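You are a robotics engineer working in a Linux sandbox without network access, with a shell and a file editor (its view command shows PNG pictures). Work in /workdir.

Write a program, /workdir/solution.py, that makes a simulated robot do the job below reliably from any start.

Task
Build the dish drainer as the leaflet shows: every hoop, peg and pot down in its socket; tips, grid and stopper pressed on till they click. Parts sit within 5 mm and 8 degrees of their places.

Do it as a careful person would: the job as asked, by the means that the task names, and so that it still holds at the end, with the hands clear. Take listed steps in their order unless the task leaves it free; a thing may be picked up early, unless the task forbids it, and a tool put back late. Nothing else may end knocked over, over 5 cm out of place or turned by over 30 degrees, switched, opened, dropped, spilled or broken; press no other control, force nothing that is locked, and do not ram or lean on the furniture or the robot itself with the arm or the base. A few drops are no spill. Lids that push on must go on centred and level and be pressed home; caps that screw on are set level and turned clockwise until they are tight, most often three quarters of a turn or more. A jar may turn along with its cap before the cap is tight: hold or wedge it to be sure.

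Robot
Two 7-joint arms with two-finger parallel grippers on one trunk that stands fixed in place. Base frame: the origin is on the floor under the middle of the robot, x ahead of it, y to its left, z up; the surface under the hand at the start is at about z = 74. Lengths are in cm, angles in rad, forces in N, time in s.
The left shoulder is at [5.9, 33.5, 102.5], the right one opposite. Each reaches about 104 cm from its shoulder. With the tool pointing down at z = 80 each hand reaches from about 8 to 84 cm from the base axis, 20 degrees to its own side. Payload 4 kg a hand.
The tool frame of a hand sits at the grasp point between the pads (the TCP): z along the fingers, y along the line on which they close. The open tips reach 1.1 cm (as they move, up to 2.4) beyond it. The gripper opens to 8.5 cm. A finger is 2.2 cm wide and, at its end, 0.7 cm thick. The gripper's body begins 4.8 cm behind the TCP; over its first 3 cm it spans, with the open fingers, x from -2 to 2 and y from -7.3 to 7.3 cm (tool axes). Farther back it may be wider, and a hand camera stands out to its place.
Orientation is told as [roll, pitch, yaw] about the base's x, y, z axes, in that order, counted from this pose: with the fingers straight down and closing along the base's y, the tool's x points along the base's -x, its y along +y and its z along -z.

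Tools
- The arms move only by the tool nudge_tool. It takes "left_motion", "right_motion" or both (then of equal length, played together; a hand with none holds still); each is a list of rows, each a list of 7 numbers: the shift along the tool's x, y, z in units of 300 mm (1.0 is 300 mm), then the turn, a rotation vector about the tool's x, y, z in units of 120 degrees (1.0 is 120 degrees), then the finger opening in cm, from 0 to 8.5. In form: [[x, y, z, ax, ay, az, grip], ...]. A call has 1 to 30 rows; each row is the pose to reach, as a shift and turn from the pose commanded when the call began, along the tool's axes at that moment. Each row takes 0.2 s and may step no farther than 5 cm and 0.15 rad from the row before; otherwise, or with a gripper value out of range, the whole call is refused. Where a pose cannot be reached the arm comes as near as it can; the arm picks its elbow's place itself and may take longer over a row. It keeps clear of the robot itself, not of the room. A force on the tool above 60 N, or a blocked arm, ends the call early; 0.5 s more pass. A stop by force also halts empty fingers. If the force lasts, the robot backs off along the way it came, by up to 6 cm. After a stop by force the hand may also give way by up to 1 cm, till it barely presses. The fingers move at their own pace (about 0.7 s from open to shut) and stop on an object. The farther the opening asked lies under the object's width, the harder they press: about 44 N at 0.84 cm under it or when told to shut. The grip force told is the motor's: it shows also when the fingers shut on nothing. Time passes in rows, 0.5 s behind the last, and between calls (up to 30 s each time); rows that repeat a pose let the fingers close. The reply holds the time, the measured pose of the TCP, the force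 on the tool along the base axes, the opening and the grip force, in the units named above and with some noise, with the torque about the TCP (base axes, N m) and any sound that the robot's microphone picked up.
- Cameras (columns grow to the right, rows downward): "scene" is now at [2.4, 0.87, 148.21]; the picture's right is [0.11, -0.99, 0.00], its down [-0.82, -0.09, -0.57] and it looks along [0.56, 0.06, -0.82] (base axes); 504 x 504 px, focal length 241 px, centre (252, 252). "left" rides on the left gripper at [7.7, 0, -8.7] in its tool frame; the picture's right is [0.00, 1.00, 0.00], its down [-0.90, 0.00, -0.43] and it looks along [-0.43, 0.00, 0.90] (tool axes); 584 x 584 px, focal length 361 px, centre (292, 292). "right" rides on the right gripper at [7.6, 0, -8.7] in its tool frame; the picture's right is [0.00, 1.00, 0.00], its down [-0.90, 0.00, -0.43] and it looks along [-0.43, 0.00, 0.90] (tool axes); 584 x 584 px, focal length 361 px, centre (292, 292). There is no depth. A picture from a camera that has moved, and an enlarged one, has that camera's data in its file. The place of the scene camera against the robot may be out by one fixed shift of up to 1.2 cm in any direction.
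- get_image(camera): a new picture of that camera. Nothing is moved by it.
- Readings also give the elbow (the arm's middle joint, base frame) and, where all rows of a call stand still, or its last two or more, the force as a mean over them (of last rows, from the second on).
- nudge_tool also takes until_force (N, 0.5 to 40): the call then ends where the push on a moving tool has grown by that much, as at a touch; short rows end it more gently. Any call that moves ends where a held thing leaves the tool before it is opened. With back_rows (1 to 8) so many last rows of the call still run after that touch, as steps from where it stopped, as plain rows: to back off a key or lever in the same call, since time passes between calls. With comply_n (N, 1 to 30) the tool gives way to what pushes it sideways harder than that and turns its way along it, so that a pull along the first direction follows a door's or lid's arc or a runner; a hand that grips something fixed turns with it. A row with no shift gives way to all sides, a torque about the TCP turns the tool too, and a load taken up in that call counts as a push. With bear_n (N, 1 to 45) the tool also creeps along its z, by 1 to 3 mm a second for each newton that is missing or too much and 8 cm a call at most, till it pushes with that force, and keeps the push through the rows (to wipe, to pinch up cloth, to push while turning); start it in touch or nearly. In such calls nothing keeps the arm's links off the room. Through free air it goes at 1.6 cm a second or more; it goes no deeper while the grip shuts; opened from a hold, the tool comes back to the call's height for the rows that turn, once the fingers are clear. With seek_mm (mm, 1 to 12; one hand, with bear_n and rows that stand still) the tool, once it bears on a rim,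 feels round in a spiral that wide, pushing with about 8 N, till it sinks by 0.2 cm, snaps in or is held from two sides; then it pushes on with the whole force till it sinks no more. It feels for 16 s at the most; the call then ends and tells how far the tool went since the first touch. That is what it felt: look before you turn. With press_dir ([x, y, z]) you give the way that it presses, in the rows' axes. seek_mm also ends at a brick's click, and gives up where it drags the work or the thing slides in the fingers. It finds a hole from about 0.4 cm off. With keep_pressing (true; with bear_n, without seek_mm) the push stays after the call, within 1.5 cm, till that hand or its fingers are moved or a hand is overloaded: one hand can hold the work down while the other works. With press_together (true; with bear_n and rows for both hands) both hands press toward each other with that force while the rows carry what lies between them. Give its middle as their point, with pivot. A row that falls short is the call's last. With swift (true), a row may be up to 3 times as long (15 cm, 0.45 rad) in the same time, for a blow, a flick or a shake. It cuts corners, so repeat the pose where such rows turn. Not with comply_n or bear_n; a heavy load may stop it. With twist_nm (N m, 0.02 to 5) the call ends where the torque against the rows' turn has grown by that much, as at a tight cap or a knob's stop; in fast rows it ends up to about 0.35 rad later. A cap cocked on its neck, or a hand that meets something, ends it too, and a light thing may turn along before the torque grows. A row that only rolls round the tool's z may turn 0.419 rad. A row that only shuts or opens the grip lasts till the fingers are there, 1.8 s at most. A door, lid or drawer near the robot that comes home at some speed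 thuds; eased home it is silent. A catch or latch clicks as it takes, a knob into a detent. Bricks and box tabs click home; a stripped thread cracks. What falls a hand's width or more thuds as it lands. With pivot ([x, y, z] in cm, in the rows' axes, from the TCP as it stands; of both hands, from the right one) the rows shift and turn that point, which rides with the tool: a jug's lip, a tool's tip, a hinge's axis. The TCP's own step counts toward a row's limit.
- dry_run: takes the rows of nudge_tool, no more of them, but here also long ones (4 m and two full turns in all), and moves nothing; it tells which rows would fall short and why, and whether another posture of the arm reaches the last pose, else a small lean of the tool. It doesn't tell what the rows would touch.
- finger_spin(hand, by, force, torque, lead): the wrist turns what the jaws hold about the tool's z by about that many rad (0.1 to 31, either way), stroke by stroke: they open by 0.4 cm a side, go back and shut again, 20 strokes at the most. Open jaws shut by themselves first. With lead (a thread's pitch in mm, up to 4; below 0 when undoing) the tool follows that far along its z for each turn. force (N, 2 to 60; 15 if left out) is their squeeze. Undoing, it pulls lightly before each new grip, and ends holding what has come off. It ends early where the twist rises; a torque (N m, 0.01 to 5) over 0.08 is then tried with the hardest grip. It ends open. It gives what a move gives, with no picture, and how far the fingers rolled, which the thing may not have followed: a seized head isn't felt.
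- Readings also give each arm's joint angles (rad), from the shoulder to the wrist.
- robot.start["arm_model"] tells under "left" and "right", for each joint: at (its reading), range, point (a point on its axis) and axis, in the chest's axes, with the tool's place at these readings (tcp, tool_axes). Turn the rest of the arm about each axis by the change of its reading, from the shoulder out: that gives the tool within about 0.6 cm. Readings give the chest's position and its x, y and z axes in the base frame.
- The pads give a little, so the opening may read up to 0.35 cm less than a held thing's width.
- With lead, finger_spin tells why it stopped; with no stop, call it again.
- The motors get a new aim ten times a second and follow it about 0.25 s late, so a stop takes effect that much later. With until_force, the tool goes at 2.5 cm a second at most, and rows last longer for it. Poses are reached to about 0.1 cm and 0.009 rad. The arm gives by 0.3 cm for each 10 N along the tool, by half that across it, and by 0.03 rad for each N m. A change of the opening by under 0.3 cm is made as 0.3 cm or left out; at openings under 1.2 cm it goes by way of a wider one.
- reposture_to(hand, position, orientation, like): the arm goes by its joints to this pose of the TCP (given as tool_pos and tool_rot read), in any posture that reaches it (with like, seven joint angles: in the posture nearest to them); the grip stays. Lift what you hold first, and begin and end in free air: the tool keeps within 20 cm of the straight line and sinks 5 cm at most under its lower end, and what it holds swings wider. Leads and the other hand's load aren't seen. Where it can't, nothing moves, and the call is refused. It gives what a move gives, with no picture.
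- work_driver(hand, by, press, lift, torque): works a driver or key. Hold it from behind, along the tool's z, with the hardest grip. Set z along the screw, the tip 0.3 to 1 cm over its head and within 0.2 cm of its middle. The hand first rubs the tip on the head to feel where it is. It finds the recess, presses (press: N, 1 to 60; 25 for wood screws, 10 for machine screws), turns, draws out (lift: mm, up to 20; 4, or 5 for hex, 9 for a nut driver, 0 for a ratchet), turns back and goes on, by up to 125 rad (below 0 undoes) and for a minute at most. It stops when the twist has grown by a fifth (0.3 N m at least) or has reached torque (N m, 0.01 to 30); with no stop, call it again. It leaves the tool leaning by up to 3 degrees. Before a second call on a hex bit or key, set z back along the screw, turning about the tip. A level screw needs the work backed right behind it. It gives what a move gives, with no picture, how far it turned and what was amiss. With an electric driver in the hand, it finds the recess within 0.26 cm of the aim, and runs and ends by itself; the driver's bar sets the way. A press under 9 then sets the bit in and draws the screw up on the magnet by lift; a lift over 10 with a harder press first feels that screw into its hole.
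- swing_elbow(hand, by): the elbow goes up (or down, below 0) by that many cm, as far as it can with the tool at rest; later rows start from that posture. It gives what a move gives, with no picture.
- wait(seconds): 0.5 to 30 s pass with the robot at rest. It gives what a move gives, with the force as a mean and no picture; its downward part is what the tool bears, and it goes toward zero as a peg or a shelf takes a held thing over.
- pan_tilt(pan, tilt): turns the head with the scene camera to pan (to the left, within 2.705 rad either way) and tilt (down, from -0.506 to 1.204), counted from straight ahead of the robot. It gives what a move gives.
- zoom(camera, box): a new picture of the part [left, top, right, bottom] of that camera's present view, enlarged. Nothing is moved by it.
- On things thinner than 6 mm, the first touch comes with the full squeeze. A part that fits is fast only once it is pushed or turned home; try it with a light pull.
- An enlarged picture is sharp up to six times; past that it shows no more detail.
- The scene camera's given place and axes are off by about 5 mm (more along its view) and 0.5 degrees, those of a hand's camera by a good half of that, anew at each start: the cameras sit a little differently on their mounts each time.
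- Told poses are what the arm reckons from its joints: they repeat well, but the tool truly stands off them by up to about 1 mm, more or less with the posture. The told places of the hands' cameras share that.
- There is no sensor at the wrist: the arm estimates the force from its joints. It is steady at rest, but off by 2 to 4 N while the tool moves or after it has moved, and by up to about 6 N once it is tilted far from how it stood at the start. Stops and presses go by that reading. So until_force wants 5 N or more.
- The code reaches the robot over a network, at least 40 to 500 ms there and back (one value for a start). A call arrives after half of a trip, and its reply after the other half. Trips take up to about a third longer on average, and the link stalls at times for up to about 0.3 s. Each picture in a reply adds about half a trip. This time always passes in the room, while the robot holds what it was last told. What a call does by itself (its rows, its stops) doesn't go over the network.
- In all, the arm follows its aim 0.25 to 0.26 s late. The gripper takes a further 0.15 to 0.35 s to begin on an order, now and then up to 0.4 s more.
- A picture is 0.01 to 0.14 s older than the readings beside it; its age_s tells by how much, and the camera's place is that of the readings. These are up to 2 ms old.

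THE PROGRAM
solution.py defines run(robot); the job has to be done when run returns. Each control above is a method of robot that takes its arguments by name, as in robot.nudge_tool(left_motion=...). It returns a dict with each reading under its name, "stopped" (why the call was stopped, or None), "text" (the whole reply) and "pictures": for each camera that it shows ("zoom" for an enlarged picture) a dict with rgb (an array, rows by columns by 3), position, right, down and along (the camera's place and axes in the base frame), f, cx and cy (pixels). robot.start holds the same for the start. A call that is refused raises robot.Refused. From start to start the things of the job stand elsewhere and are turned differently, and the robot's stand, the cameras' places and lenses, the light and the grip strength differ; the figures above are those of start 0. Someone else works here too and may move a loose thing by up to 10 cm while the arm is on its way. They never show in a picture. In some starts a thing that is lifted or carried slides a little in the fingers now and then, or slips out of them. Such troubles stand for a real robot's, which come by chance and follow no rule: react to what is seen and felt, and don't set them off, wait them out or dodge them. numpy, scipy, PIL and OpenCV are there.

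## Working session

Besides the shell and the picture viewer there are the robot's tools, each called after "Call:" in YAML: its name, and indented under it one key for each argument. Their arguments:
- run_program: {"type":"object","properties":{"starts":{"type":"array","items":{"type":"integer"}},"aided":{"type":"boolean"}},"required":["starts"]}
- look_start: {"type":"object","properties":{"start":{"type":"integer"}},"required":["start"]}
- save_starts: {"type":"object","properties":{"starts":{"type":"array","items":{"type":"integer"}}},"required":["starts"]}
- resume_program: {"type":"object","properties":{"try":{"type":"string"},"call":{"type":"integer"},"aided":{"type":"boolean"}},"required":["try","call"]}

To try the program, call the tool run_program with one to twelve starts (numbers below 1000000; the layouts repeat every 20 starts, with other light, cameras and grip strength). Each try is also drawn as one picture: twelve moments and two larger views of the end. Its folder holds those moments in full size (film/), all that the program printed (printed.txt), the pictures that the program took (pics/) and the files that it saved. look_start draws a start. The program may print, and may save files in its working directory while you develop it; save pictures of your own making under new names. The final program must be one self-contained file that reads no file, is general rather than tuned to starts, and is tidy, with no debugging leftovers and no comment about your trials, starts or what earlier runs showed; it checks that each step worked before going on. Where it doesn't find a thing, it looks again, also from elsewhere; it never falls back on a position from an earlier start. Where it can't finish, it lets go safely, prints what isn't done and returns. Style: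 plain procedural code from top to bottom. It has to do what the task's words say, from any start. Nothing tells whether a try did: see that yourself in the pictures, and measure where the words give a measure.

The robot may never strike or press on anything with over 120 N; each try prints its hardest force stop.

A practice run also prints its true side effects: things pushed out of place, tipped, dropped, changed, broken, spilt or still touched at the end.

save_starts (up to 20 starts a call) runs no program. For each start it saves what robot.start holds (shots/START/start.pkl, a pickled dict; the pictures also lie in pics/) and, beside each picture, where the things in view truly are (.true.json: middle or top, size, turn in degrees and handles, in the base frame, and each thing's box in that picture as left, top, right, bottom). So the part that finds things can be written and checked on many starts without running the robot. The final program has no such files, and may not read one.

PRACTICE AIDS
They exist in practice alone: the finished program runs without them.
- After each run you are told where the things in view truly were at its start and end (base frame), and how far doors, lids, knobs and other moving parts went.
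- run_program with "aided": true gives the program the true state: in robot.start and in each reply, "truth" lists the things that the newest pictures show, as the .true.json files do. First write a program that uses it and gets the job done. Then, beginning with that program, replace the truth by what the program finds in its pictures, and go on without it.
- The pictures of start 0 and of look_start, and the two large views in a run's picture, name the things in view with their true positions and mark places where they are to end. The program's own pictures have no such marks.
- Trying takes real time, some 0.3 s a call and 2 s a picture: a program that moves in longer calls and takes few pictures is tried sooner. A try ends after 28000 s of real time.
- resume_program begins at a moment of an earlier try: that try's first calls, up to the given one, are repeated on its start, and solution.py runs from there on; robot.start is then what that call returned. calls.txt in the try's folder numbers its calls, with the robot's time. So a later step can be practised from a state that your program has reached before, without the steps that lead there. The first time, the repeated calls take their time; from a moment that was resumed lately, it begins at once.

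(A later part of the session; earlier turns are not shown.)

View /workdir/v/scenes0.png

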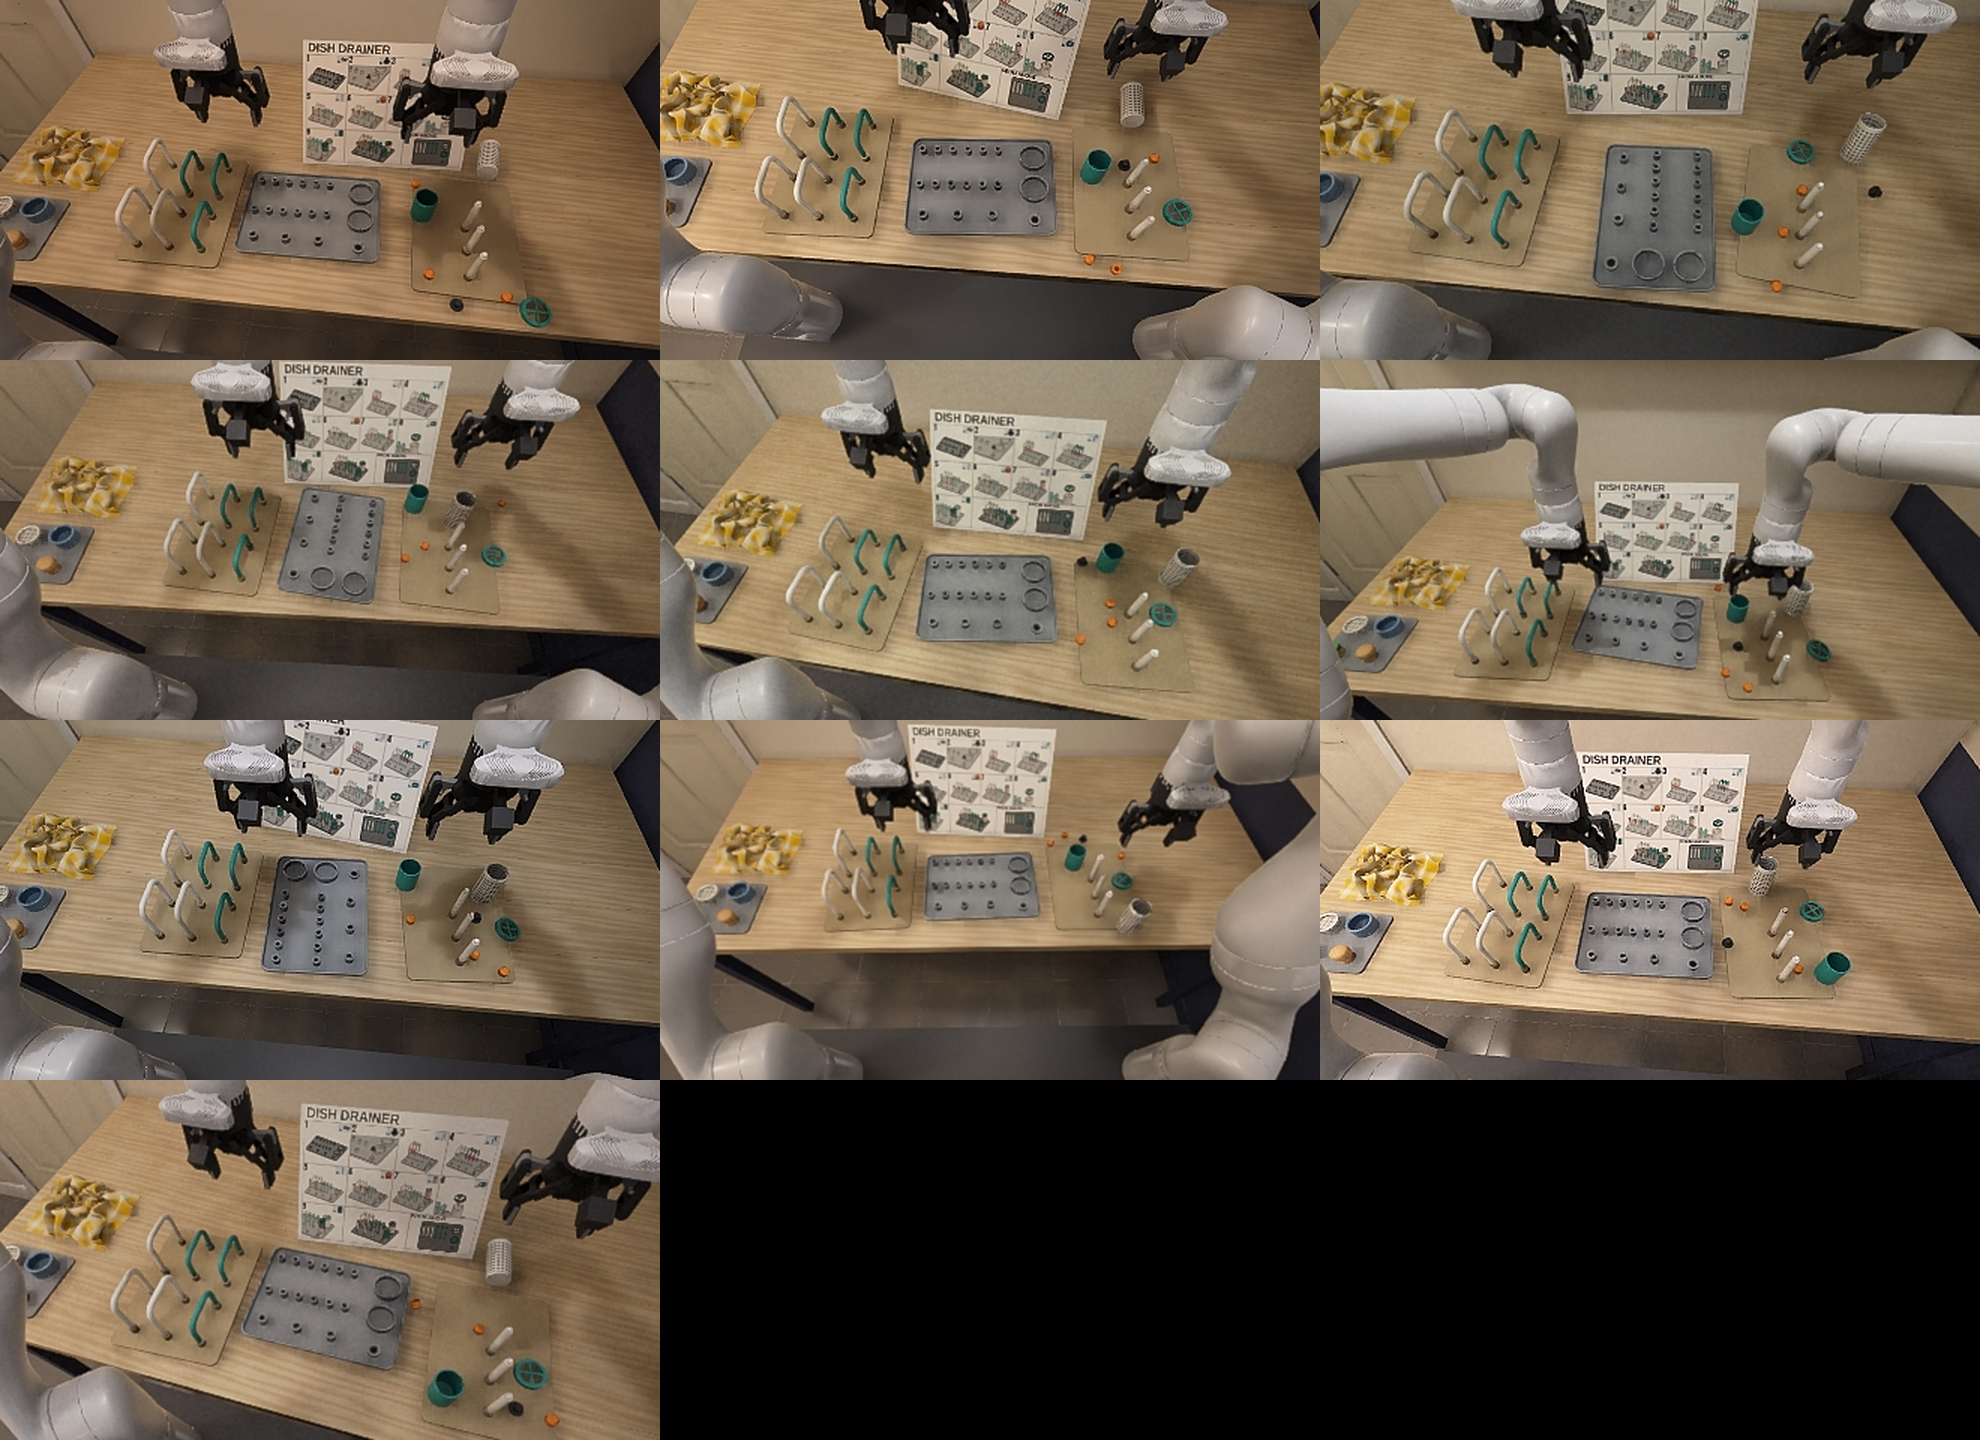

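View /workdir/v/scenes1.png

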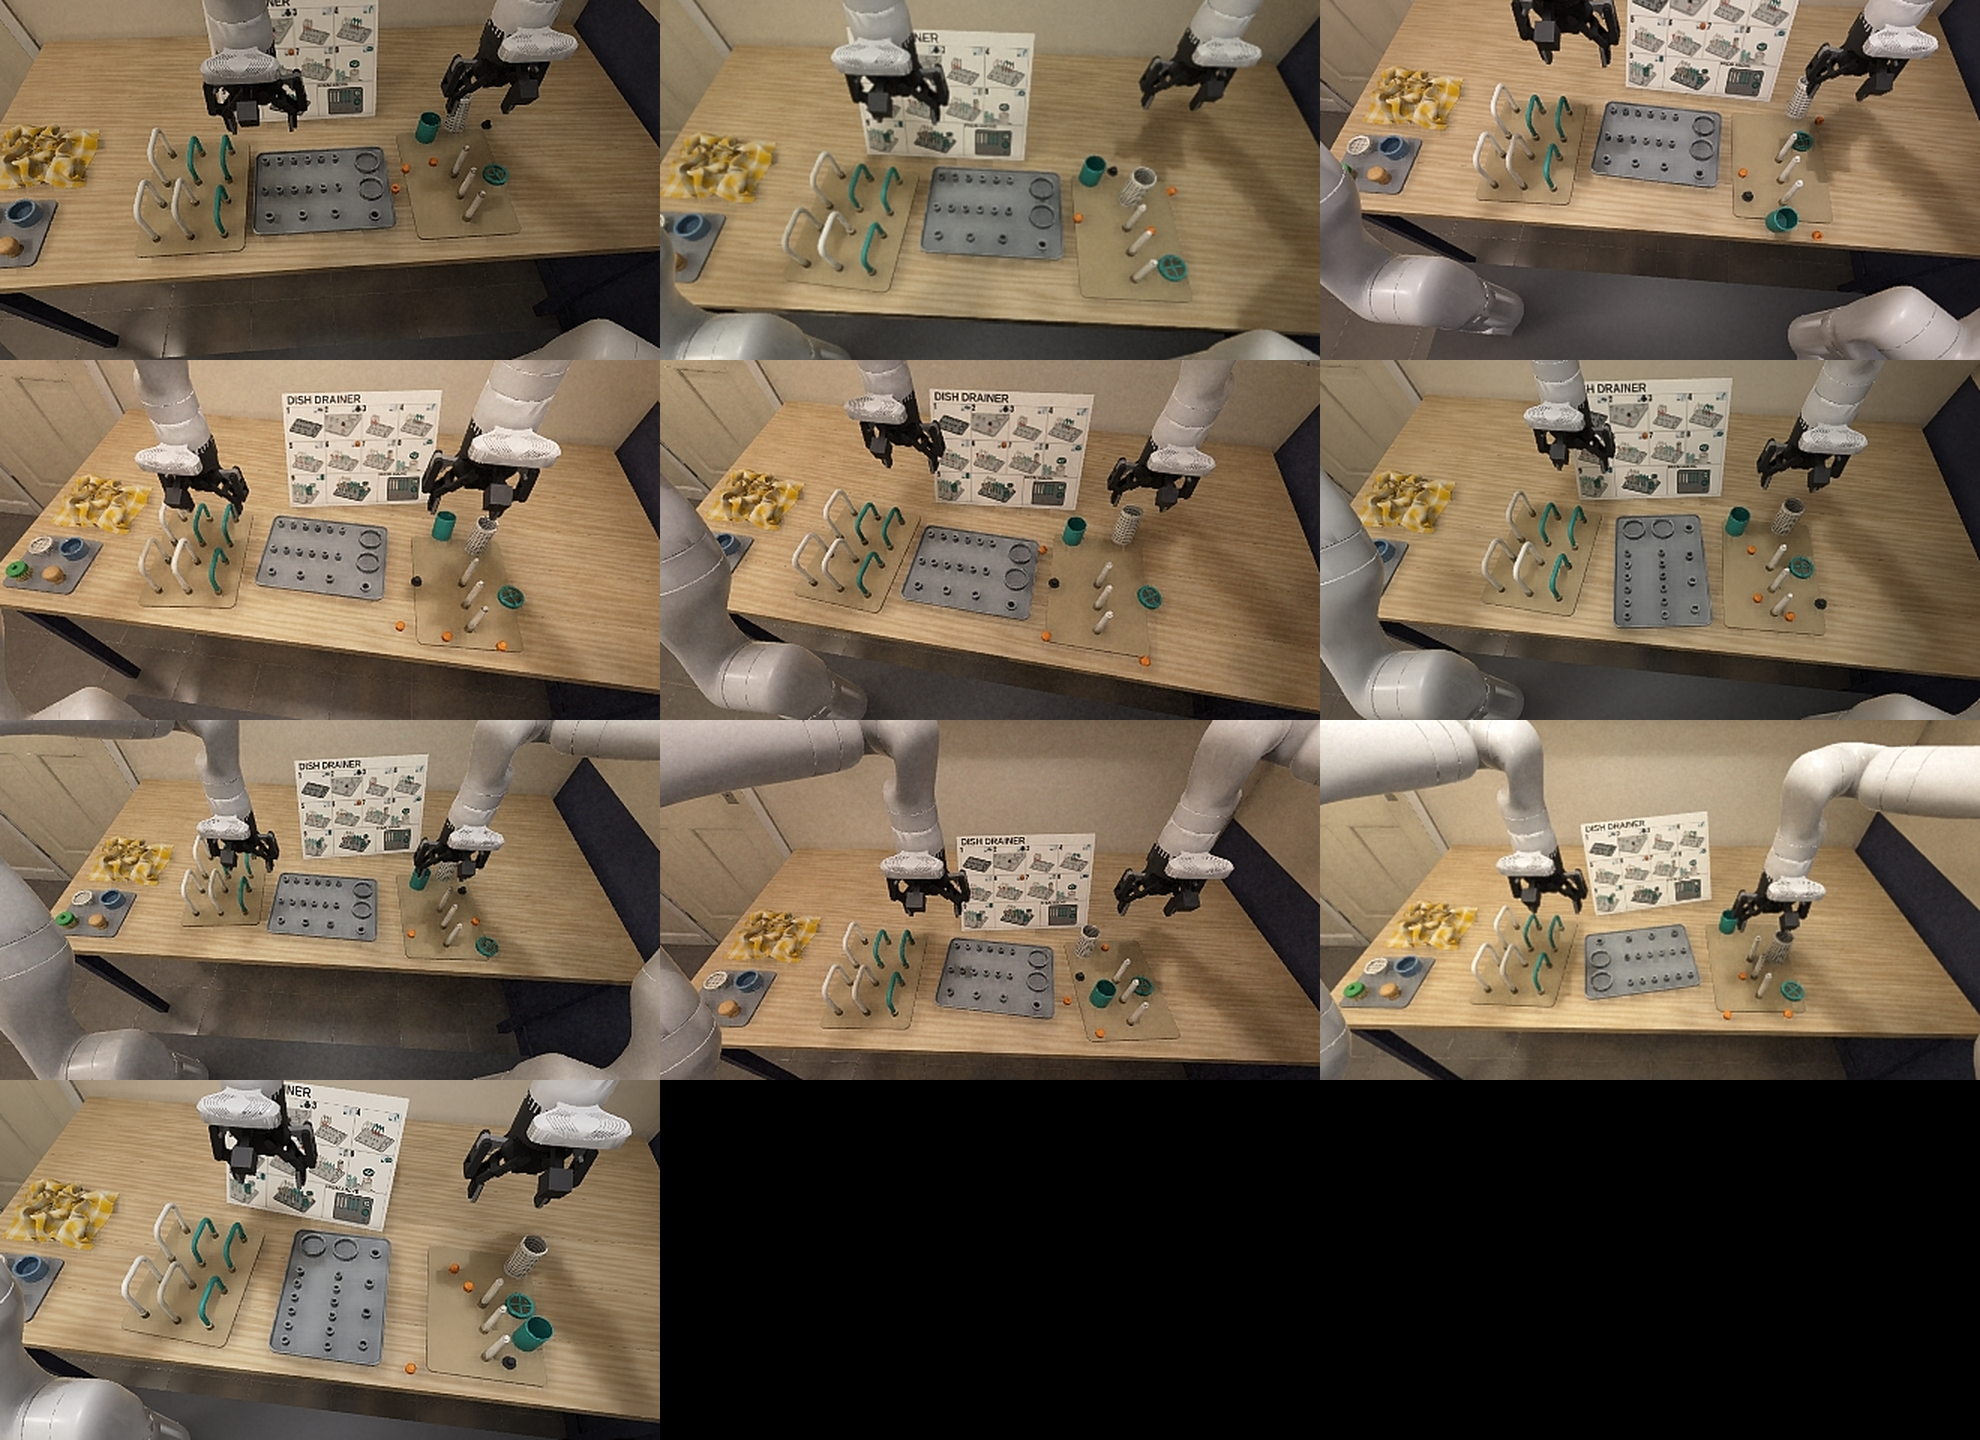

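```bash
cd /workdir; cat > truth.py <<'E'
import json,glob
def things(s):
    out=[]
    for c in ('scene','right','left'):
        for t in json.load(open(f'shots/{s}/pics/000_{c}.true.json'))['things']:
            if not any(o['name']==t['name'] and o['centre']==t['centre'] for o in out): out.append(t)
    return out
if __name__=='__main__':
  for s in range(20):
    print('---',s)
    ts=things(s)
    for t in ts:
        if 'hoop' in t['name'] and t is not [x for x in ts if 'hoop' in x['name']][0]: continue
        if 'glass' in t['name'] and t is not [x for x in ts if 'glass' in x['name']][0]: continue
        print('  ',t['name'],t['centre'],t['size'] if s<2 or 'stop' in t['name'] else '',t['yaw'],t['tilt'],t['foot_top_z'],{k:v for k,v in t.items() if k not in('name','centre','size','yaw','tilt','foot_top_z','box')} or '')
E
python3 truth.py
```

```text
--- 0
   drainer base [50.9, 11.0, 75.3] [33.0, 24.0, 2.6] -90.0 0 [74.0, 76.6] 
   tall hoop [42.8, 49.5, 80.6] [1.2, 10.6, 11.6] -90.0 0 [74.8, 86.4] 
   glass peg [37.8, -24.8, 80.2] [1.5, 1.5, 10.8] -92.0 0 [74.8, 85.6] 
   cutlery pot [71.5, -33.3, 76.7] [5.3, 5.3, 9.8] -102.0 90 [73.3, 80.0] 
   brush pot [53.6, -15.4, 78.1] [5.3, 5.3, 6.6] 29.0 0 [74.8, 81.4] 
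   peg tip [62.3, -14.1, 75.7] [2.1, 2.1, 1.8] -178.0 0 [74.8, 76.6] 
   peg tip [37.3, -16.4, 75.7] [2.1, 2.1, 1.8] -103.0 0 [74.8, 76.6] 
   peg tip [33.6, -32.0, 75.7] [2.1, 2.1, 1.8] -97.0 0 [74.8, 76.6] 
   cutlery grid [31.3, -37.5, 75.0] [6.0, 6.0, 1.2] 90.0 8 [73.8, 76.2] 
--- 1
   drainer base [36.9, 3.4, 75.3] [33.0, 24.0, 2.6] -86.0 0 [74.0, 76.6] 
   tall hoop [30.6, 45.4, 80.6] [1.2, 10.6, 11.6] -88.0 0 [74.8, 86.4] 
   glass peg [27.0, -29.5, 80.2] [1.5, 1.5, 10.8] -90.0 0 [74.8, 85.6] 
   cutlery pot [60.5, -31.6, 76.7] [5.3, 5.3, 9.8] 87.0 90 [73.5, 79.8] 
   brush pot [41.4, -21.5, 78.1] [5.3, 5.3, 6.6] -63.0 0 [74.8, 81.4] 
   peg tip [21.3, -20.5, 74.9] [2.1, 2.1, 1.8] 59.0 0 [74.0, 75.8] 
   peg tip [46.4, -36.1, 75.7] [2.1, 2.1, 1.8] 79.0 0 [74.8, 76.6] 
   peg tip [19.5, -25.7, 74.9] [2.1, 2.1, 1.8] -133.0 180 [74.0, 75.8] 
   cutlery grid [33.1, -39.8, 75.4] [6.0, 6.0, 1.2] 26.0 0 [74.8, 76.0] 
--- 2
   drainer base [36.3, 1.0, 75.3]  -177.0 0 [74.0, 76.6] 
   tall hoop [31.1, 45.5, 80.6]  -93.0 0 [74.8, 86.4] 
   glass peg [27.6, -27.9, 80.2]  -96.0 0 [74.8, 85.6] 
   cutlery pot [56.2, -42.0, 79.3]  165.0 12 [73.9, 84.7] 
   brush pot [35.4, -17.1, 78.1]  87.0 0 [74.8, 81.4] 
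   peg tip [22.6, -23.3, 75.3]  -126.0 38 [73.8, 76.9] 
   peg tip [34.0, -25.1, 75.7]  84.0 0 [74.8, 76.6] 
   peg tip [44.3, -29.6, 75.7]  158.0 0 [74.8, 76.6] 
   cutlery grid [54.3, -30.0, 75.4]  20.0 0 [74.8, 76.0] 
--- 3
   drainer base [48.3, 1.7, 75.3]  173.0 0 [74.0, 76.6] 
   tall hoop [41.3, 38.8, 80.6]  -94.0 0 [74.8, 86.4] 
   glass peg [35.4, -26.9, 80.2]  -95.0 0 [74.8, 85.6] 
   cutlery pot [56.1, -30.1, 79.7]  -94.0 0 [74.8, 84.6] 
   brush pot [60.9, -19.8, 78.1]  176.0 0 [74.8, 81.4] 
   peg tip [43.7, -16.4, 75.7]  9.0 0 [74.8, 76.6] 
   peg tip [47.6, -21.8, 75.7]  72.0 0 [74.8, 76.6] 
   peg tip [63.5, -44.9, 75.0]  -177.0 134 [73.3, 76.7] 
   cutlery grid [45.6, -39.3, 75.4]  81.0 0 [74.8, 76.0] 
--- 4
   drainer base [40.1, 7.9, 75.3]  -82.0 0 [74.0, 76.6] 
   tall hoop [31.3, 48.4, 80.6]  -92.0 0 [74.8, 86.4] 
   glass peg [27.8, -27.2, 80.2]  -85.0 0 [74.8, 85.6] 
   cutlery pot [52.3, -36.9, 79.7]  50.0 0 [74.8, 84.6] 
   brush pot [53.8, -21.2, 78.1]  83.0 0 [74.8, 81.4] 
   peg tip [42.3, -21.8, 75.7]  -34.0 0 [74.8, 76.6] 
   peg tip [37.3, -22.1, 75.7]  158.0 0 [74.8, 76.6] 
   peg tip [31.9, -15.0, 75.7]  -60.0 0 [74.8, 76.6] 
   cutlery grid [41.4, -34.1, 75.4]  -85.0 0 [74.8, 76.0] 
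--- 5
   drainer base [61.7, 9.1, 75.3]  -96.0 0 [74.0, 76.6] 
   tall hoop [51.0, 49.4, 80.6]  -89.0 0 [74.8, 86.4] 
   glass peg [46.7, -24.7, 80.2]  -87.0 0 [74.8, 85.6] 
   cutlery pot [69.9, -34.0, 79.7]  142.0 0 [74.8, 84.6] 
   brush pot [66.0, -17.3, 78.1]  115.0 0 [74.8, 81.4] 
   peg tip [47.6, -12.9, 75.7]  84.0 0 [74.8, 76.6] 
   peg tip [44.2, -17.8, 75.7]  -120.0 0 [74.8, 76.6] 
   peg tip [76.6, -13.1, 74.9]  98.0 180 [74.0, 75.8] 
   cutlery grid [56.0, -37.2, 75.2]  -111.0 12 [73.8, 76.6] 
--- 6
   drainer base [48.1, 7.4, 75.3]  2.0 0 [74.0, 76.6] 
   tall hoop [42.2, 43.4, 80.6]  -89.0 0 [74.8, 86.4] 
   glass peg [37.4, -25.8, 80.2]  -87.0 0 [74.8, 85.6] 
   cutlery pot [56.3, -32.9, 79.7]  -170.0 0 [74.8, 84.6] 
   brush pot [58.5, -13.9, 78.1]  162.0 0 [74.8, 81.4] 
   peg tip [39.1, -29.1, 75.7]  3.0 0 [74.8, 76.6] 
   peg tip [35.6, -35.1, 75.7]  -42.0 0 [74.8, 76.6] 
   peg tip [47.3, -14.9, 75.7]  64.0 0 [74.8, 76.6] 
   cutlery grid [46.9, -37.8, 75.3]  3.0 14 [74.0, 76.6] 
--- 7
   drainer base [57.7, 2.7, 75.3]  -88.0 0 [74.0, 76.6] 
   tall hoop [50.9, 42.1, 80.6]  -88.0 0 [74.8, 86.4] 
   glass peg [46.6, -30.0, 80.2]  -90.0 0 [74.8, 85.6] 
   cutlery pot [42.7, -37.3, 79.7]  -78.0 0 [74.8, 84.6] 
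   brush pot [65.0, -25.7, 78.1]  143.0 0 [74.8, 81.4] 
   peg tip [68.3, -41.4, 75.7]  155.0 0 [74.8, 76.6] 
   peg tip [73.8, -19.8, 75.7]  -91.0 0 [74.8, 76.6] 
   peg tip [77.9, -24.9, 74.9]  -124.0 180 [74.0, 75.8] 
   cutlery grid [58.4, -39.4, 75.4]  -49.0 0 [74.8, 76.0] 
--- 8
   drainer base [48.4, 5.0, 75.3]  -89.0 0 [74.0, 76.6] 
   tall hoop [41.4, 47.0, 80.6]  -94.0 0 [74.8, 86.4] 
   glass peg [38.0, -27.2, 80.2]  -86.0 0 [74.8, 85.6] 
   cutlery pot [64.9, -24.5, 79.7]  -43.0 0 [74.8, 84.6] 
   brush pot [40.0, -37.8, 78.1]  65.0 0 [74.8, 81.4] 
   peg tip [57.9, -20.1, 75.7]  -101.0 0 [74.8, 76.6] 
   peg tip [59.3, -16.1, 75.7]  -66.0 0 [74.8, 76.6] 
   peg tip [40.6, -31.4, 75.7]  -133.0 0 [74.8, 76.6] 
   cutlery grid [57.8, -37.6, 75.4]  -58.0 0 [74.8, 76.0] 
--- 9
   drainer base [42.5, 14.6, 75.3]  -90.0 0 [74.0, 76.6] 
   tall hoop [30.1, 52.8, 80.6]  -87.0 0 [74.8, 86.4] 
   glass peg [27.7, -20.3, 80.2]  -89.0 0 [74.8, 85.6] 
   cutlery pot [61.9, -20.1, 76.7]  -89.0 90 [73.5, 79.8] 
   brush pot [28.8, -11.3, 78.1]  -57.0 0 [74.8, 81.4] 
   peg tip [28.9, -31.4, 75.7]  -65.0 0 [74.8, 76.6] 
   peg tip [47.0, -3.8, 75.0]  90.0 135 [73.3, 76.7] 
   peg tip [44.2, -17.3, 75.7]  149.0 0 [74.8, 76.6] 
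   cutlery grid [37.1, -27.6, 75.4]  -82.0 0 [74.8, 76.0] 
--- 10
   drainer base [52.8, -1.7, 75.3]  -90.0 0 [74.0, 76.6] 
   tall hoop [46.0, 36.0, 80.6]  -90.0 0 [74.8, 86.4] 
   glass peg [42.0, -34.5, 80.2]  -90.0 0 [74.8, 85.6] 
   cutlery pot [71.8, -38.7, 79.3]  -101.0 12 [73.9, 84.8] 
   brush pot [67.7, -30.1, 78.1]  -54.0 0 [74.8, 81.4] 
   peg tip [58.5, -30.2, 75.7]  -163.0 0 [74.8, 76.6] 
   peg tip [56.9, -22.9, 75.7]  2.0 0 [74.8, 76.6] 
   peg tip [51.2, -19.3, 74.9]  -164.0 180 [74.0, 75.8] 
   cutlery grid [53.6, -44.8, 75.4]  -164.0 0 [74.8, 76.0] 
--- 11
   drainer base [42.9, 2.1, 75.3]  -91.0 0 [74.0, 76.6] 
   tall hoop [31.6, 42.8, 80.6]  -94.0 0 [74.8, 86.4] 
   glass peg [27.0, -29.5, 80.2]  -90.0 0 [74.8, 85.6] 
   cutlery pot [47.7, -31.4, 79.7]  -93.0 0 [74.8, 84.6] 
   brush pot [53.3, -22.0, 78.1]  81.0 0 [74.8, 81.4] 
   peg tip [41.3, -18.2, 75.7]  179.0 0 [74.8, 76.6] 
   peg tip [38.6, -34.8, 75.7]  154.0 0 [74.8, 76.6] 
   peg tip [50.3, -42.4, 75.3]  133.0 29 [73.8, 76.8] 
   cutlery grid [29.8, -38.1, 75.4]  -78.0 0 [74.8, 76.0] 
--- 12
   drainer base [52.6, 2.3, 75.3]  -93.0 0 [74.0, 76.6] 
   tall hoop [40.6, 42.7, 80.6]  -89.0 0 [74.8, 86.4] 
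   glass peg [37.0, -29.5, 80.2]  -90.0 0 [74.8, 85.6] 
   cutlery pot [66.7, -35.5, 79.3]  -104.0 13 [73.8, 84.8] 
   brush pot [31.0, -27.7, 77.8]  -97.0 14 [73.9, 81.7] 
   peg tip [62.7, -41.4, 75.7]  -92.0 0 [74.8, 76.6] 
   peg tip [29.0, -36.8, 75.0]  51.0 134 [73.3, 76.7] 
   peg tip [44.4, -19.9, 75.7]  115.0 0 [74.8, 76.6] 
   cutlery grid [55.5, -35.7, 75.4]  107.0 0 [74.8, 76.0] 
--- 13
   drainer base [57.6, 10.2, 75.3]  -91.0 0 [74.0, 76.6] 
   tall hoop [45.2, 50.1, 80.6]  -84.0 0 [74.8, 86.4] 
   glass peg [40.7, -26.1, 80.2]  -87.0 0 [74.8, 85.6] 
   cutlery pot [65.6, -29.7, 79.7]  160.0 0 [74.8, 84.6] 
   brush pot [69.6, -21.0, 77.8]  124.0 14 [73.7, 81.9] 
   peg tip [39.5, -10.3, 74.9]  -7.0 0 [74.0, 75.8] 
   peg tip [37.9, -20.8, 75.7]  68.0 0 [74.8, 76.6] 
   peg tip [37.2, -32.8, 75.7]  35.0 0 [74.8, 76.6] 
   cutlery grid [50.6, -36.9, 75.4]  -158.0 0 [74.8, 76.0] 
--- 14
   drainer base [43.9, 12.9, 75.3]  -91.0 0 [74.0, 76.6] 
   tall hoop [37.2, 52.4, 80.6]  -93.0 0 [74.8, 86.4] 
   glass peg [32.0, -19.5, 80.2]  -90.0 0 [74.8, 85.6] 
   cutlery pot [61.6, -25.9, 79.3]  72.0 13 [73.8, 84.9] 
   brush pot [58.2, -12.4, 78.1]  70.0 0 [74.8, 81.4] 
   peg tip [26.4, -30.1, 75.3]  84.0 26 [73.9, 76.6] 
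   peg tip [28.4, -7.8, 75.7]  -157.0 0 [74.8, 76.6] 
   peg tip [52.9, -4.8, 75.0]  41.0 134 [73.3, 76.7] 
   cutlery grid [43.0, -32.2, 75.2]  -54.0 13 [73.7, 76.8] 
--- 15
   drainer base [43.0, 2.2, 75.3]  8.0 0 [74.0, 76.6] 
   tall hoop [36.8, 41.2, 80.6]  -93.0 0 [74.8, 86.4] 
   glass peg [32.9, -26.3, 80.2]  -89.0 0 [74.8, 85.6] 
   cutlery pot [58.4, -30.2, 79.7]  -69.0 0 [74.8, 84.6] 
   brush pot [57.0, -17.4, 78.1]  -103.0 0 [74.8, 81.4] 
   peg tip [32.0, -29.8, 75.7]  94.0 0 [74.8, 76.6] 
   peg tip [36.1, -22.5, 75.7]  170.0 0 [74.8, 76.6] 
   peg tip [49.9, -21.6, 75.7]  25.0 0 [74.8, 76.6] 
   cutlery grid [46.0, -34.1, 75.4]  -89.0 0 [74.8, 76.0] 
--- 16
   drainer base [57.7, 5.5, 75.3]  -92.0 0 [74.0, 76.6] 
   tall hoop [56.0, 45.0, 80.6]  -85.0 0 [74.8, 86.4] 
   glass peg [45.5, -30.8, 80.2]  -88.0 0 [74.8, 85.6] 
   cutlery pot [72.2, -33.6, 79.7]  101.0 0 [74.8, 84.6] 
   brush pot [68.0, -24.6, 78.1]  -88.0 0 [74.8, 81.4] 
   peg tip [48.1, -20.8, 75.7]  74.0 0 [74.8, 76.6] 
   peg tip [53.8, -40.6, 75.7]  -42.0 0 [74.8, 76.6] 
   cutlery grid [45.3, -42.2, 75.4]  -147.0 0 [74.8, 76.0] 
   drain stopper [65.4, -38.5, 76.1] [2.8, 2.8, 2.6] -60.0 0 [74.8, 77.4] 
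--- 17
   drainer base [49.6, 0.7, 75.3]  -95.0 0 [74.0, 76.6] 
   tall hoop [40.8, 43.0, 80.6]  -89.0 0 [74.8, 86.4] 
   glass peg [36.0, -34.3, 80.2]  -86.0 0 [74.8, 85.6] 
   cutlery pot [58.9, -26.0, 79.7]  64.0 0 [74.8, 84.6] 
   brush pot [42.3, -27.6, 78.1]  9.0 0 [74.8, 81.4] 
   peg tip [32.6, -25.6, 75.7]  -66.0 0 [74.8, 76.6] 
   peg tip [41.5, -18.7, 74.9]  -37.0 180 [74.0, 75.8] 
   peg tip [60.0, -33.0, 75.7]  81.0 0 [74.8, 76.6] 
   cutlery grid [46.7, -40.3, 75.4]  -10.0 0 [74.8, 76.0] 
--- 18
   drainer base [59.4, 3.9, 75.3]  100.0 0 [74.0, 76.6] 
   tall hoop [52.0, 45.7, 80.6]  -92.0 0 [74.8, 86.4] 
   glass peg [47.0, -29.5, 80.2]  -90.0 0 [74.8, 85.6] 
   cutlery pot [60.6, -37.3, 79.7]  171.0 0 [74.8, 84.6] 
   brush pot [72.2, -24.4, 78.1]  -90.0 0 [74.8, 81.4] 
   peg tip [41.3, -20.1, 74.9]  53.0 0 [74.0, 75.8] 
   peg tip [41.5, -35.9, 75.3]  17.0 35 [73.8, 76.8] 
   peg tip [53.1, -26.1, 75.7]  165.0 0 [74.8, 76.6] 
   cutlery grid [48.5, -39.0, 75.4]  34.0 0 [74.8, 76.0] 
--- 19
   drainer base [42.8, 5.7, 75.3]  -1.0 0 [74.0, 76.6] 
   tall hoop [36.2, 46.1, 80.6]  -94.0 0 [74.8, 86.4] 
   glass peg [30.8, -27.3, 80.2]  -91.0 0 [74.8, 85.6] 
   cutlery pot [53.8, -36.2, 79.7]  37.0 0 [74.8, 84.6] 
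   brush pot [35.6, -35.8, 78.1]  82.0 0 [74.8, 81.4] 
   peg tip [47.1, -24.7, 75.7]  139.0 0 [74.8, 76.6] 
   peg tip [51.8, -21.7, 75.7]  -148.0 0 [74.8, 76.6] 
   peg tip [26.5, -11.9, 74.9]  -178.0 0 [74.0, 75.8] 
   cutlery grid [43.6, -35.6, 75.4]  -91.0 0 [74.8, 76.0] 
```

```bash
cd /workdir
cat > solution.py <<'E'
import numpy as np, pickle
from scipy.spatial.transform import Rotation as Rot
from PIL import Image
R0=np.diag([-1.,1.,-1.])
def rot(rpy): return Rot.from_euler('xyz',rpy).as_matrix()@R0
def run(robot):
    st={'r':robot.start}
    def move(hand,p,R,grip=8.5):
        r=st['r']
        p0=np.array(r[hand+'_tool_pos']);Rc=rot(r[hand+'_tool_rot'])
        d=Rc.T@(np.array(p)-p0); w=Rot.from_matrix(Rc.T@R).as_rotvec()
        n=int(max(np.linalg.norm(d)/3.5,np.linalg.norm(w)/0.12))+1
        rows=[[*(d*k/n/30),*(w*k/n/np.radians(120)),grip] for k in range(1,n+1)]
        st['r']=robot.nudge_tool(**{hand+'_motion':rows})
        print(st['r']['text']); print(list(st['r']['pictures']))
    base=[t for t in robot.start['truth'] if t['name']=='drainer base'][0]
    print(robot.start['truth'])
    b=np.array(base['centre'])
    move('left',[40,45,108],rot([0,0,0]))
    move('right',[40,-40,108],rot([0,0,0]))
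    r=robot.get_image(camera='scene'); print(r['text'])
    move('right',[b[0]+8,b[1]-8,98],rot([0,-0.45,0]))
    r=robot.get_image(camera='right')
    for box in ([100,100,484,484],[100,100,300,300],[284,100,484,300],[100,250,300,450],[284,250,484,450]):
        r=robot.zoom(camera='right',box=box); print(r['text']); print({k:v for k,v in r['pictures']['zoom'].items() if k!='rgb'},r['pictures']['zoom']['rgb'].shape)
    move('right',[40,-40,108],rot([0,0,0]))
    r=robot.zoom(camera='scene',box=[225,130,330,235])
    print(r['pictures']['zoom']['rgb'].shape)
E
```

```text
(no output)
```

Call:
run_program:
  starts: [0]
  aided: true

```text
start 0: the program ran to its end; ended at 14 s after 12 calls; force stops 0; side effects: none; picture: runs/002_start0/film.png
truly, at the start (base frame, cm): drainer base middle [50.9, 11.0, 75.3], turned -90.0 degrees; tall hoop middle [42.8, 49.5, 80.6], turned -90.0 degrees; tall hoop middle [57.8, 49.6, 80.6], turned -90.0 degrees; tall hoop middle [42.9, 42.0, 80.6], turned -90.0 degrees; low hoop middle [57.9, 42.1, 78.9], turned -90.0 degrees; low hoop middle [42.9, 34.5, 78.9], turned -90.0 degrees; low hoop middle [57.9, 34.6, 78.9], turned -90.0 degrees; glass peg middle [37.8, -24.8, 80.2], turned -92.0 degrees; glass peg middle [44.0, -25.1, 80.2], turned -92.0 degrees; glass peg middle [50.1, -25.3, 80.2], turned -92.0 degrees; cutlery pot middle [71.5, -33.3, 76.7], turned -102.0 degrees; brush pot middle [53.6, -15.4, 78.1], turned 29.0 degrees; peg tip middle [62.3, -14.1, 75.7], turned -178.0 degrees; peg tip middle [37.3, -16.4, 75.7], turned -103.0 degrees; peg tip middle [33.6, -32.0, 75.7], turned -97.0 degrees; cutlery grid middle [31.3, -37.5, 75.0], turned 90.0 degrees
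truly, at the end (base frame, cm): drainer base middle [50.9, 11.0, 75.3], turned -90.0 degrees; tall hoop middle [42.8, 49.5, 80.6], turned -90.0 degrees; tall hoop middle [57.8, 49.6, 80.6], turned -90.0 degrees; tall hoop middle [42.9, 42.0, 80.6], turned -90.0 degrees; low hoop middle [57.9, 42.1, 78.9], turned -90.0 degrees; low hoop middle [42.9, 34.5, 78.9], turned -90.0 degrees; low hoop middle [57.9, 34.6, 78.9], turned -90.0 degrees; glass peg middle [37.8, -24.8, 80.2], turned -92.0 degrees; glass peg middle [44.0, -25.1, 80.2], turned -92.0 degrees; glass peg middle [50.1, -25.3, 80.2], turned -92.0 degrees; cutlery pot middle [71.5, -33.3, 76.7], turned -102.0 degrees; brush pot middle [53.6, -15.4, 78.1], turned 29.0 degrees; peg tip middle [62.3, -14.1, 75.7], turned -178.0 degrees; peg tip middle [37.3, -16.4, 75.7], turned -103.0 degrees; peg tip middle [33.6, -32.0, 75.7], turned -97.0 degrees; cutlery grid middle [31.3, -37.5, 75.0], turned 90.0 degrees
6.109, -1.222]
chest position: [-0.02, -0.01, 102.48]
chest axes: [[1.0, 0.0, 0.0], [0.0, 1.0, 0.0], [0.0, 0.0, 1.0]]
head pan, tilt: [0.108, 0.967]
[]
1.52 times; it has an f, cx and cy of its own
{'position': array([ 48.43,   3.14, 102.37]), 'right': array([ 0.0044,  1.    , -0.0033]), 'down': array([ 6.262e-01, -2.000e-04,  7.797e-01]), 'along': array([ 0.7797, -0.0054, -0.6262]), 'f': 548.9, 'cx': 292.0, 'cy': 292.0, 'age_s': 0.044} (584, 584, 3)
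2.92 times; it has an f, cx and cy of its own
{'position': array([ 48.41,   3.1 , 102.38]), 'right': array([ 0.0044,  1.    , -0.0031]), 'down': array([ 6.259e-01, -3.000e-04,  7.799e-01]), 'along': array([ 0.7799, -0.0053, -0.626 ]), 'f': 1053.9, 'cx': 560.6, 'cy': 560.6, 'age_s': 0.037} (584, 584, 3)
2.92 times; it has an f, cx and cy of its own
{'position': array([ 48.4 ,   3.12, 102.39]), 'right': array([ 0.0044,  1.    , -0.0028]), 'down': array([ 6.258e-01, -6.000e-04,  7.800e-01]), 'along': array([ 0.78  , -0.0052, -0.6258]), 'f': 1053.9, 'cx': 23.4, 'cy': 560.6, 'age_s': 0.039} (584, 584, 3)
2.92 times; it has an f, cx and cy of its own
{'position': array([ 48.4 ,   3.13, 102.4 ]), 'right': array([ 0.0044,  1.    , -0.0027]), 'down': array([ 6.258e-01, -6.000e-04,  7.800e-01]), 'along': array([ 0.78  , -0.0051, -0.6258]), 'f': 1053.9, 'cx': 560.6, 'cy': 122.6, 'age_s': 0.042} (584, 584, 3)
2.92 times; it has an f, cx and cy of its own
{'position': array([ 48.4 ,   3.13, 102.4 ]), 'right': array([ 0.0044,  1.    , -0.0027]), 'down': array([ 6.258e-01, -7.000e-04,  7.800e-01]), 'along': array([ 0.78  , -0.0051, -0.6258]), 'f': 1053.9, 'cx': 23.4, 'cy': 122.6, 'age_s': 0.039} (584, 584, 3)
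time_s: 13.4
left_tool_pos: [40.04, 45.01, 108.04]
left_tool_rot: [0.0, 0.0, 0.0]
left_ft_force: [-0.6, -0.9, 0.7]
left_wrist_torque: [0.24, -0.1, -0.07]
left_opening: 8.51
left_gripper_force: 0.2
left_joint angles: [-1.316, 0.389, -1.375, 1.592, 0.384, 1.478, 3.061]
left_elbow: [8.89, 48.19, 141.6]
right_tool_pos: [40.21, -40.15, 107.99]
right_tool_rot: [0.007, -0.002, 0.006]
right_ft_force: [-1.7, 0.5, -0.9]
right_wrist_torque: [-0.04, -0.12, 0.13]
right_opening: 8.51
right_gripper_force: 0.1
right_joint angles: [-1.257, 0.417, -1.487, 1.621, 0.41, 1.487, 2.889]
right_elbow: [10.01, -49.01, 141.21]
right joints allow a turn about the tool's z of: [6.283, -0.873]
chest position: [-0.02, -0.02, 102.48]
chest axes: [[1.0, -0.0001, 0.0], [0.0001, 1.0, 0.0], [0.0, 0.0, 1.0]]
head pan, tilt: [0.108, 0.967]
[]
(504, 504, 3)
```

```bash
cd /workdir; ls -R runs | head -50; cat runs/002_start0/calls.txt | cut -c1-200; head -c 6000 runs/002_start0/printed.txt | tail -c 3500
```

```text
runs:
002_start0

runs/002_start0:
calls.txt
film
film.png
pics
printed.txt
solution.py

runs/002_start0/film:
00_0s.png
01_0s.png
02_5s.png
03_5s.png
04_5s.png
05_5s.png
06_5s.png
07_13s.png
08_13s.png
09_13s.png
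10_14s.png
11_14s.png

runs/002_start0/pics:
000_left.json
000_left.png
000_right.json
000_right.png
000_scene.json
000_scene.png
004_scene.json
004_scene.png
006_right.json
006_right.png
007_zoom.json
007_zoom.png
008_zoom.json
008_zoom.png
009_zoom.json
009_zoom.png
010_zoom.json
010_zoom.png
011_zoom.json
011_zoom.png
014_zoom.json
014_zoom.png
1 2.2 s nudge_tool
2 5.3 s nudge_tool
3 5.4 s get_image
4 8.8 s nudge_tool
5 8.9 s get_image
6 9.1 s zoom
7 9.2 s zoom
8 9.4 s zoom
9 9.6 s zoom
10 9.7 s zoom
11 13.4 s nudge_tool
12 13.5 s zoom

right_ft_force: [0.1, 0.3, -0.2]
right_wrist_torque: [-0.02, 0.07, 0.2]
right_opening: 8.51
right_gripper_force: 0.0
right_joint angles: [0.199, 0.361, -0.475, 1.347, 0.162, 1.471, 2.48]
right_elbow: [20.4, -30.7, 141.91]
left joints allow a turn about the tool's z of: [0.698, -6.283]
chest position: [-0.02, -0.02, 102.48]
chest axes: [[1.0, 0.0, 0.0], [0.0, 1.0, 0.0001], [0.0, -0.0001, 1.0]]
head pan, tilt: [0.108, 0.967]
[]
time_s: 5.3
left_tool_pos: [40.05, 45.0, 108.04]
left_tool_rot: [0.0, 0.0, 0.0]
left_ft_force: [-0.1, -1.7, 0.5]
left_wrist_torque: [0.36, 0.03, -0.04]
left_opening: 8.51
left_gripper_force: 0.2
left_joint angles: [-1.314, 0.389, -1.374, 1.592, 0.384, 1.478, 3.06]
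left_elbow: [8.89, 48.2, 141.61]
right_tool_pos: [39.96, -40.0, 108.06]
right_tool_rot: [0.002, -0.002, 0.002]
right_ft_force: [-1.3, 0.0, -2.3]
right_wrist_torque: [0.04, -0.09, 0.04]
right_opening: 8.51
right_gripper_force: 0.1
right_joint angles: [-1.201, 0.269, -1.255, 1.628, 0.255, 1.429, 3.063]
right_elbow: [8.88, -43.18, 143.19]
right joints allow a turn about the tool's z of: [6.283, -0.873]
chest position: [-0.02, -0.01, 102.48]
chest axes: [[1.0, -0.0001, 0.0], [0.0001, 1.0, 0.0], [0.0, 0.0, 1.0]]
head pan, tilt: [0.108, 0.967]
[]
taken
time_s: 8.8
left_tool_pos: [40.03, 45.01, 108.05]
left_tool_rot: [0.002, 0.0, 0.0]
left_ft_force: [-0.1, -1.2, 0.8]
left_wrist_torque: [0.32, 0.01, -0.01]
left_opening: 8.51
left_gripper_force: 0.0
left_joint angles: [-1.316, 0.389, -1.375, 1.592, 0.384, 1.477, 3.061]
left_elbow: [8.92, 48.09, 141.7]
right_tool_pos: [58.98, 2.97, 97.78]
right_tool_rot: [-0.005, -0.449, -0.005]
right_ft_force: [-1.6, 0.6, -1.5]
right_wrist_torque: [-0.09, -0.21, 0.25]
right_opening: 8.51
right_gripper_force: 0.1
right_joint angles: [0.339, 0.742, -0.775, 1.3, 0.958, 1.138, 1.864]
right_elbow: [32.7, -24.31, 133.8]
right joints allow a turn about the tool's z of: [6.109, -1.222]
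chest position: [-0.02, -0.01, 102.48]
chest axes: [[1.0, 0.0, 0.0], [0.0, 1.0, 0.0], [0.0, 0.0, 1.0]]
head pan, tilt: [0.108, 0.967]
[]
1.52 times; it has an f, cx and cy of its own
{'position': array([ 48.43,   3.14, 102.37]), 'right': array([ 0.0044,  1.    , -0.0033]), 'down': array([ 6.262e-01, -2.000e-04,  7.797e-01]), 'along': array([ 0.7797, -0.0054, -0.6262]), 'f': 548.9, 'cx': 292.0, 'cy': 292.0, 'age_s': 0.044} (584, 584, 3)
2.92 times; it has an f, cx and cy of its own
{'position': array([ 48.41,   3.1 , 102.38]), 'right': array([ 0.0044,  1.    , -0.0031]), 'down': array([ 6.259e-01, -3.000e-04,  7.799e-01]), 'along': array([ 0.7799, -0.0053, -0.626 ]), 'f': 1053.9, 'cx': 560.6, 'cy': 560.6, 'age_s': 0.037} (584, 584, 3)
2.92 times; it has an f, cx and cy of its own
{'position': array([ 48.4 ,   3.12, 102.39]), 'right': array([ 0.0044,  1.    , -0.0028]), 'down': array([ 6.258e-01, -6.000e-04,  7.800e-01]), 'along': array([ 0.78  , -0.0052, -0.6258]), 'f': 1053.9, 'cx': 23.4, 'cy': 560.6, 'age_s': 0.039} (584, 584, 3)
2.92 times; it has an f, cx and cy of its own
{'position': array([ 48.4 ,   3.13, 102.4 ]), 'right': array([ 0.0044,  1.    , -0.0027]), 'down': array([ 6.258e-01, -6.000e-04,  7.800e-01]), 'along': array([ 0.78  , -0.0051, -0.6258]), 'f': 1053.9, 'cx': 560.6, 'cy': 122.6, 'age_s': 0.042} (584, 584, 3)
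2.92 times; it has an f, cx and cy of its own
{'position': array([ 48.4 ,   3.13, 102.4 ]), 'right': array([ 0.0044,  1.    , -0.0027]), 'down': array([ 6.258e-01, -7.000e-04,  7.800e-01]), 'along': array([ 0.78  , -0.0051, -0.6258
```

```bash
cd /workdir; cat > mont.py <<'E'
import sys
from PIL import Image, ImageDraw
def mont(files,out,cols=2,size=None,rot=0,labels=None):
    ims=[Image.open(f).convert('RGB') if isinstance(f,str) else Image.fromarray(f) for f in files]
    if rot: ims=[i.rotate(rot) for i in ims]
    if size: ims=[i.resize((size,int(size*i.height/i.width)),Image.LANCZOS) for i in ims]
    w=max(i.width for i in ims);h=max(i.height for i in ims)
    W=Image.new('RGB',(w*cols,h*((len(ims)+cols-1)//cols)))
    for k,i in enumerate(ims):
        l=labels[k] if labels else (files[k].split('/')[-1] if isinstance(files[k],str) else str(k))
        d=ImageDraw.Draw(i); d.rectangle([0,0,6*len(l)+4,12],fill=0); d.text((2,0),l,fill=(255,255,0))
        W.paste(i,((k%cols)*w,(k//cols)*h))
    W.save(out)
if __name__=='__main__':
    mont(sys.argv[4:],sys.argv[1],int(sys.argv[2]),int(sys.argv[3]) or None)
E
python3 -c "
from mont import mont
mont(['runs/002_start0/pics/%03d_zoom.png'%i for i in (11,10,9,8)],'v/a.png',2,800,180)"
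```

```text
(no output)
```

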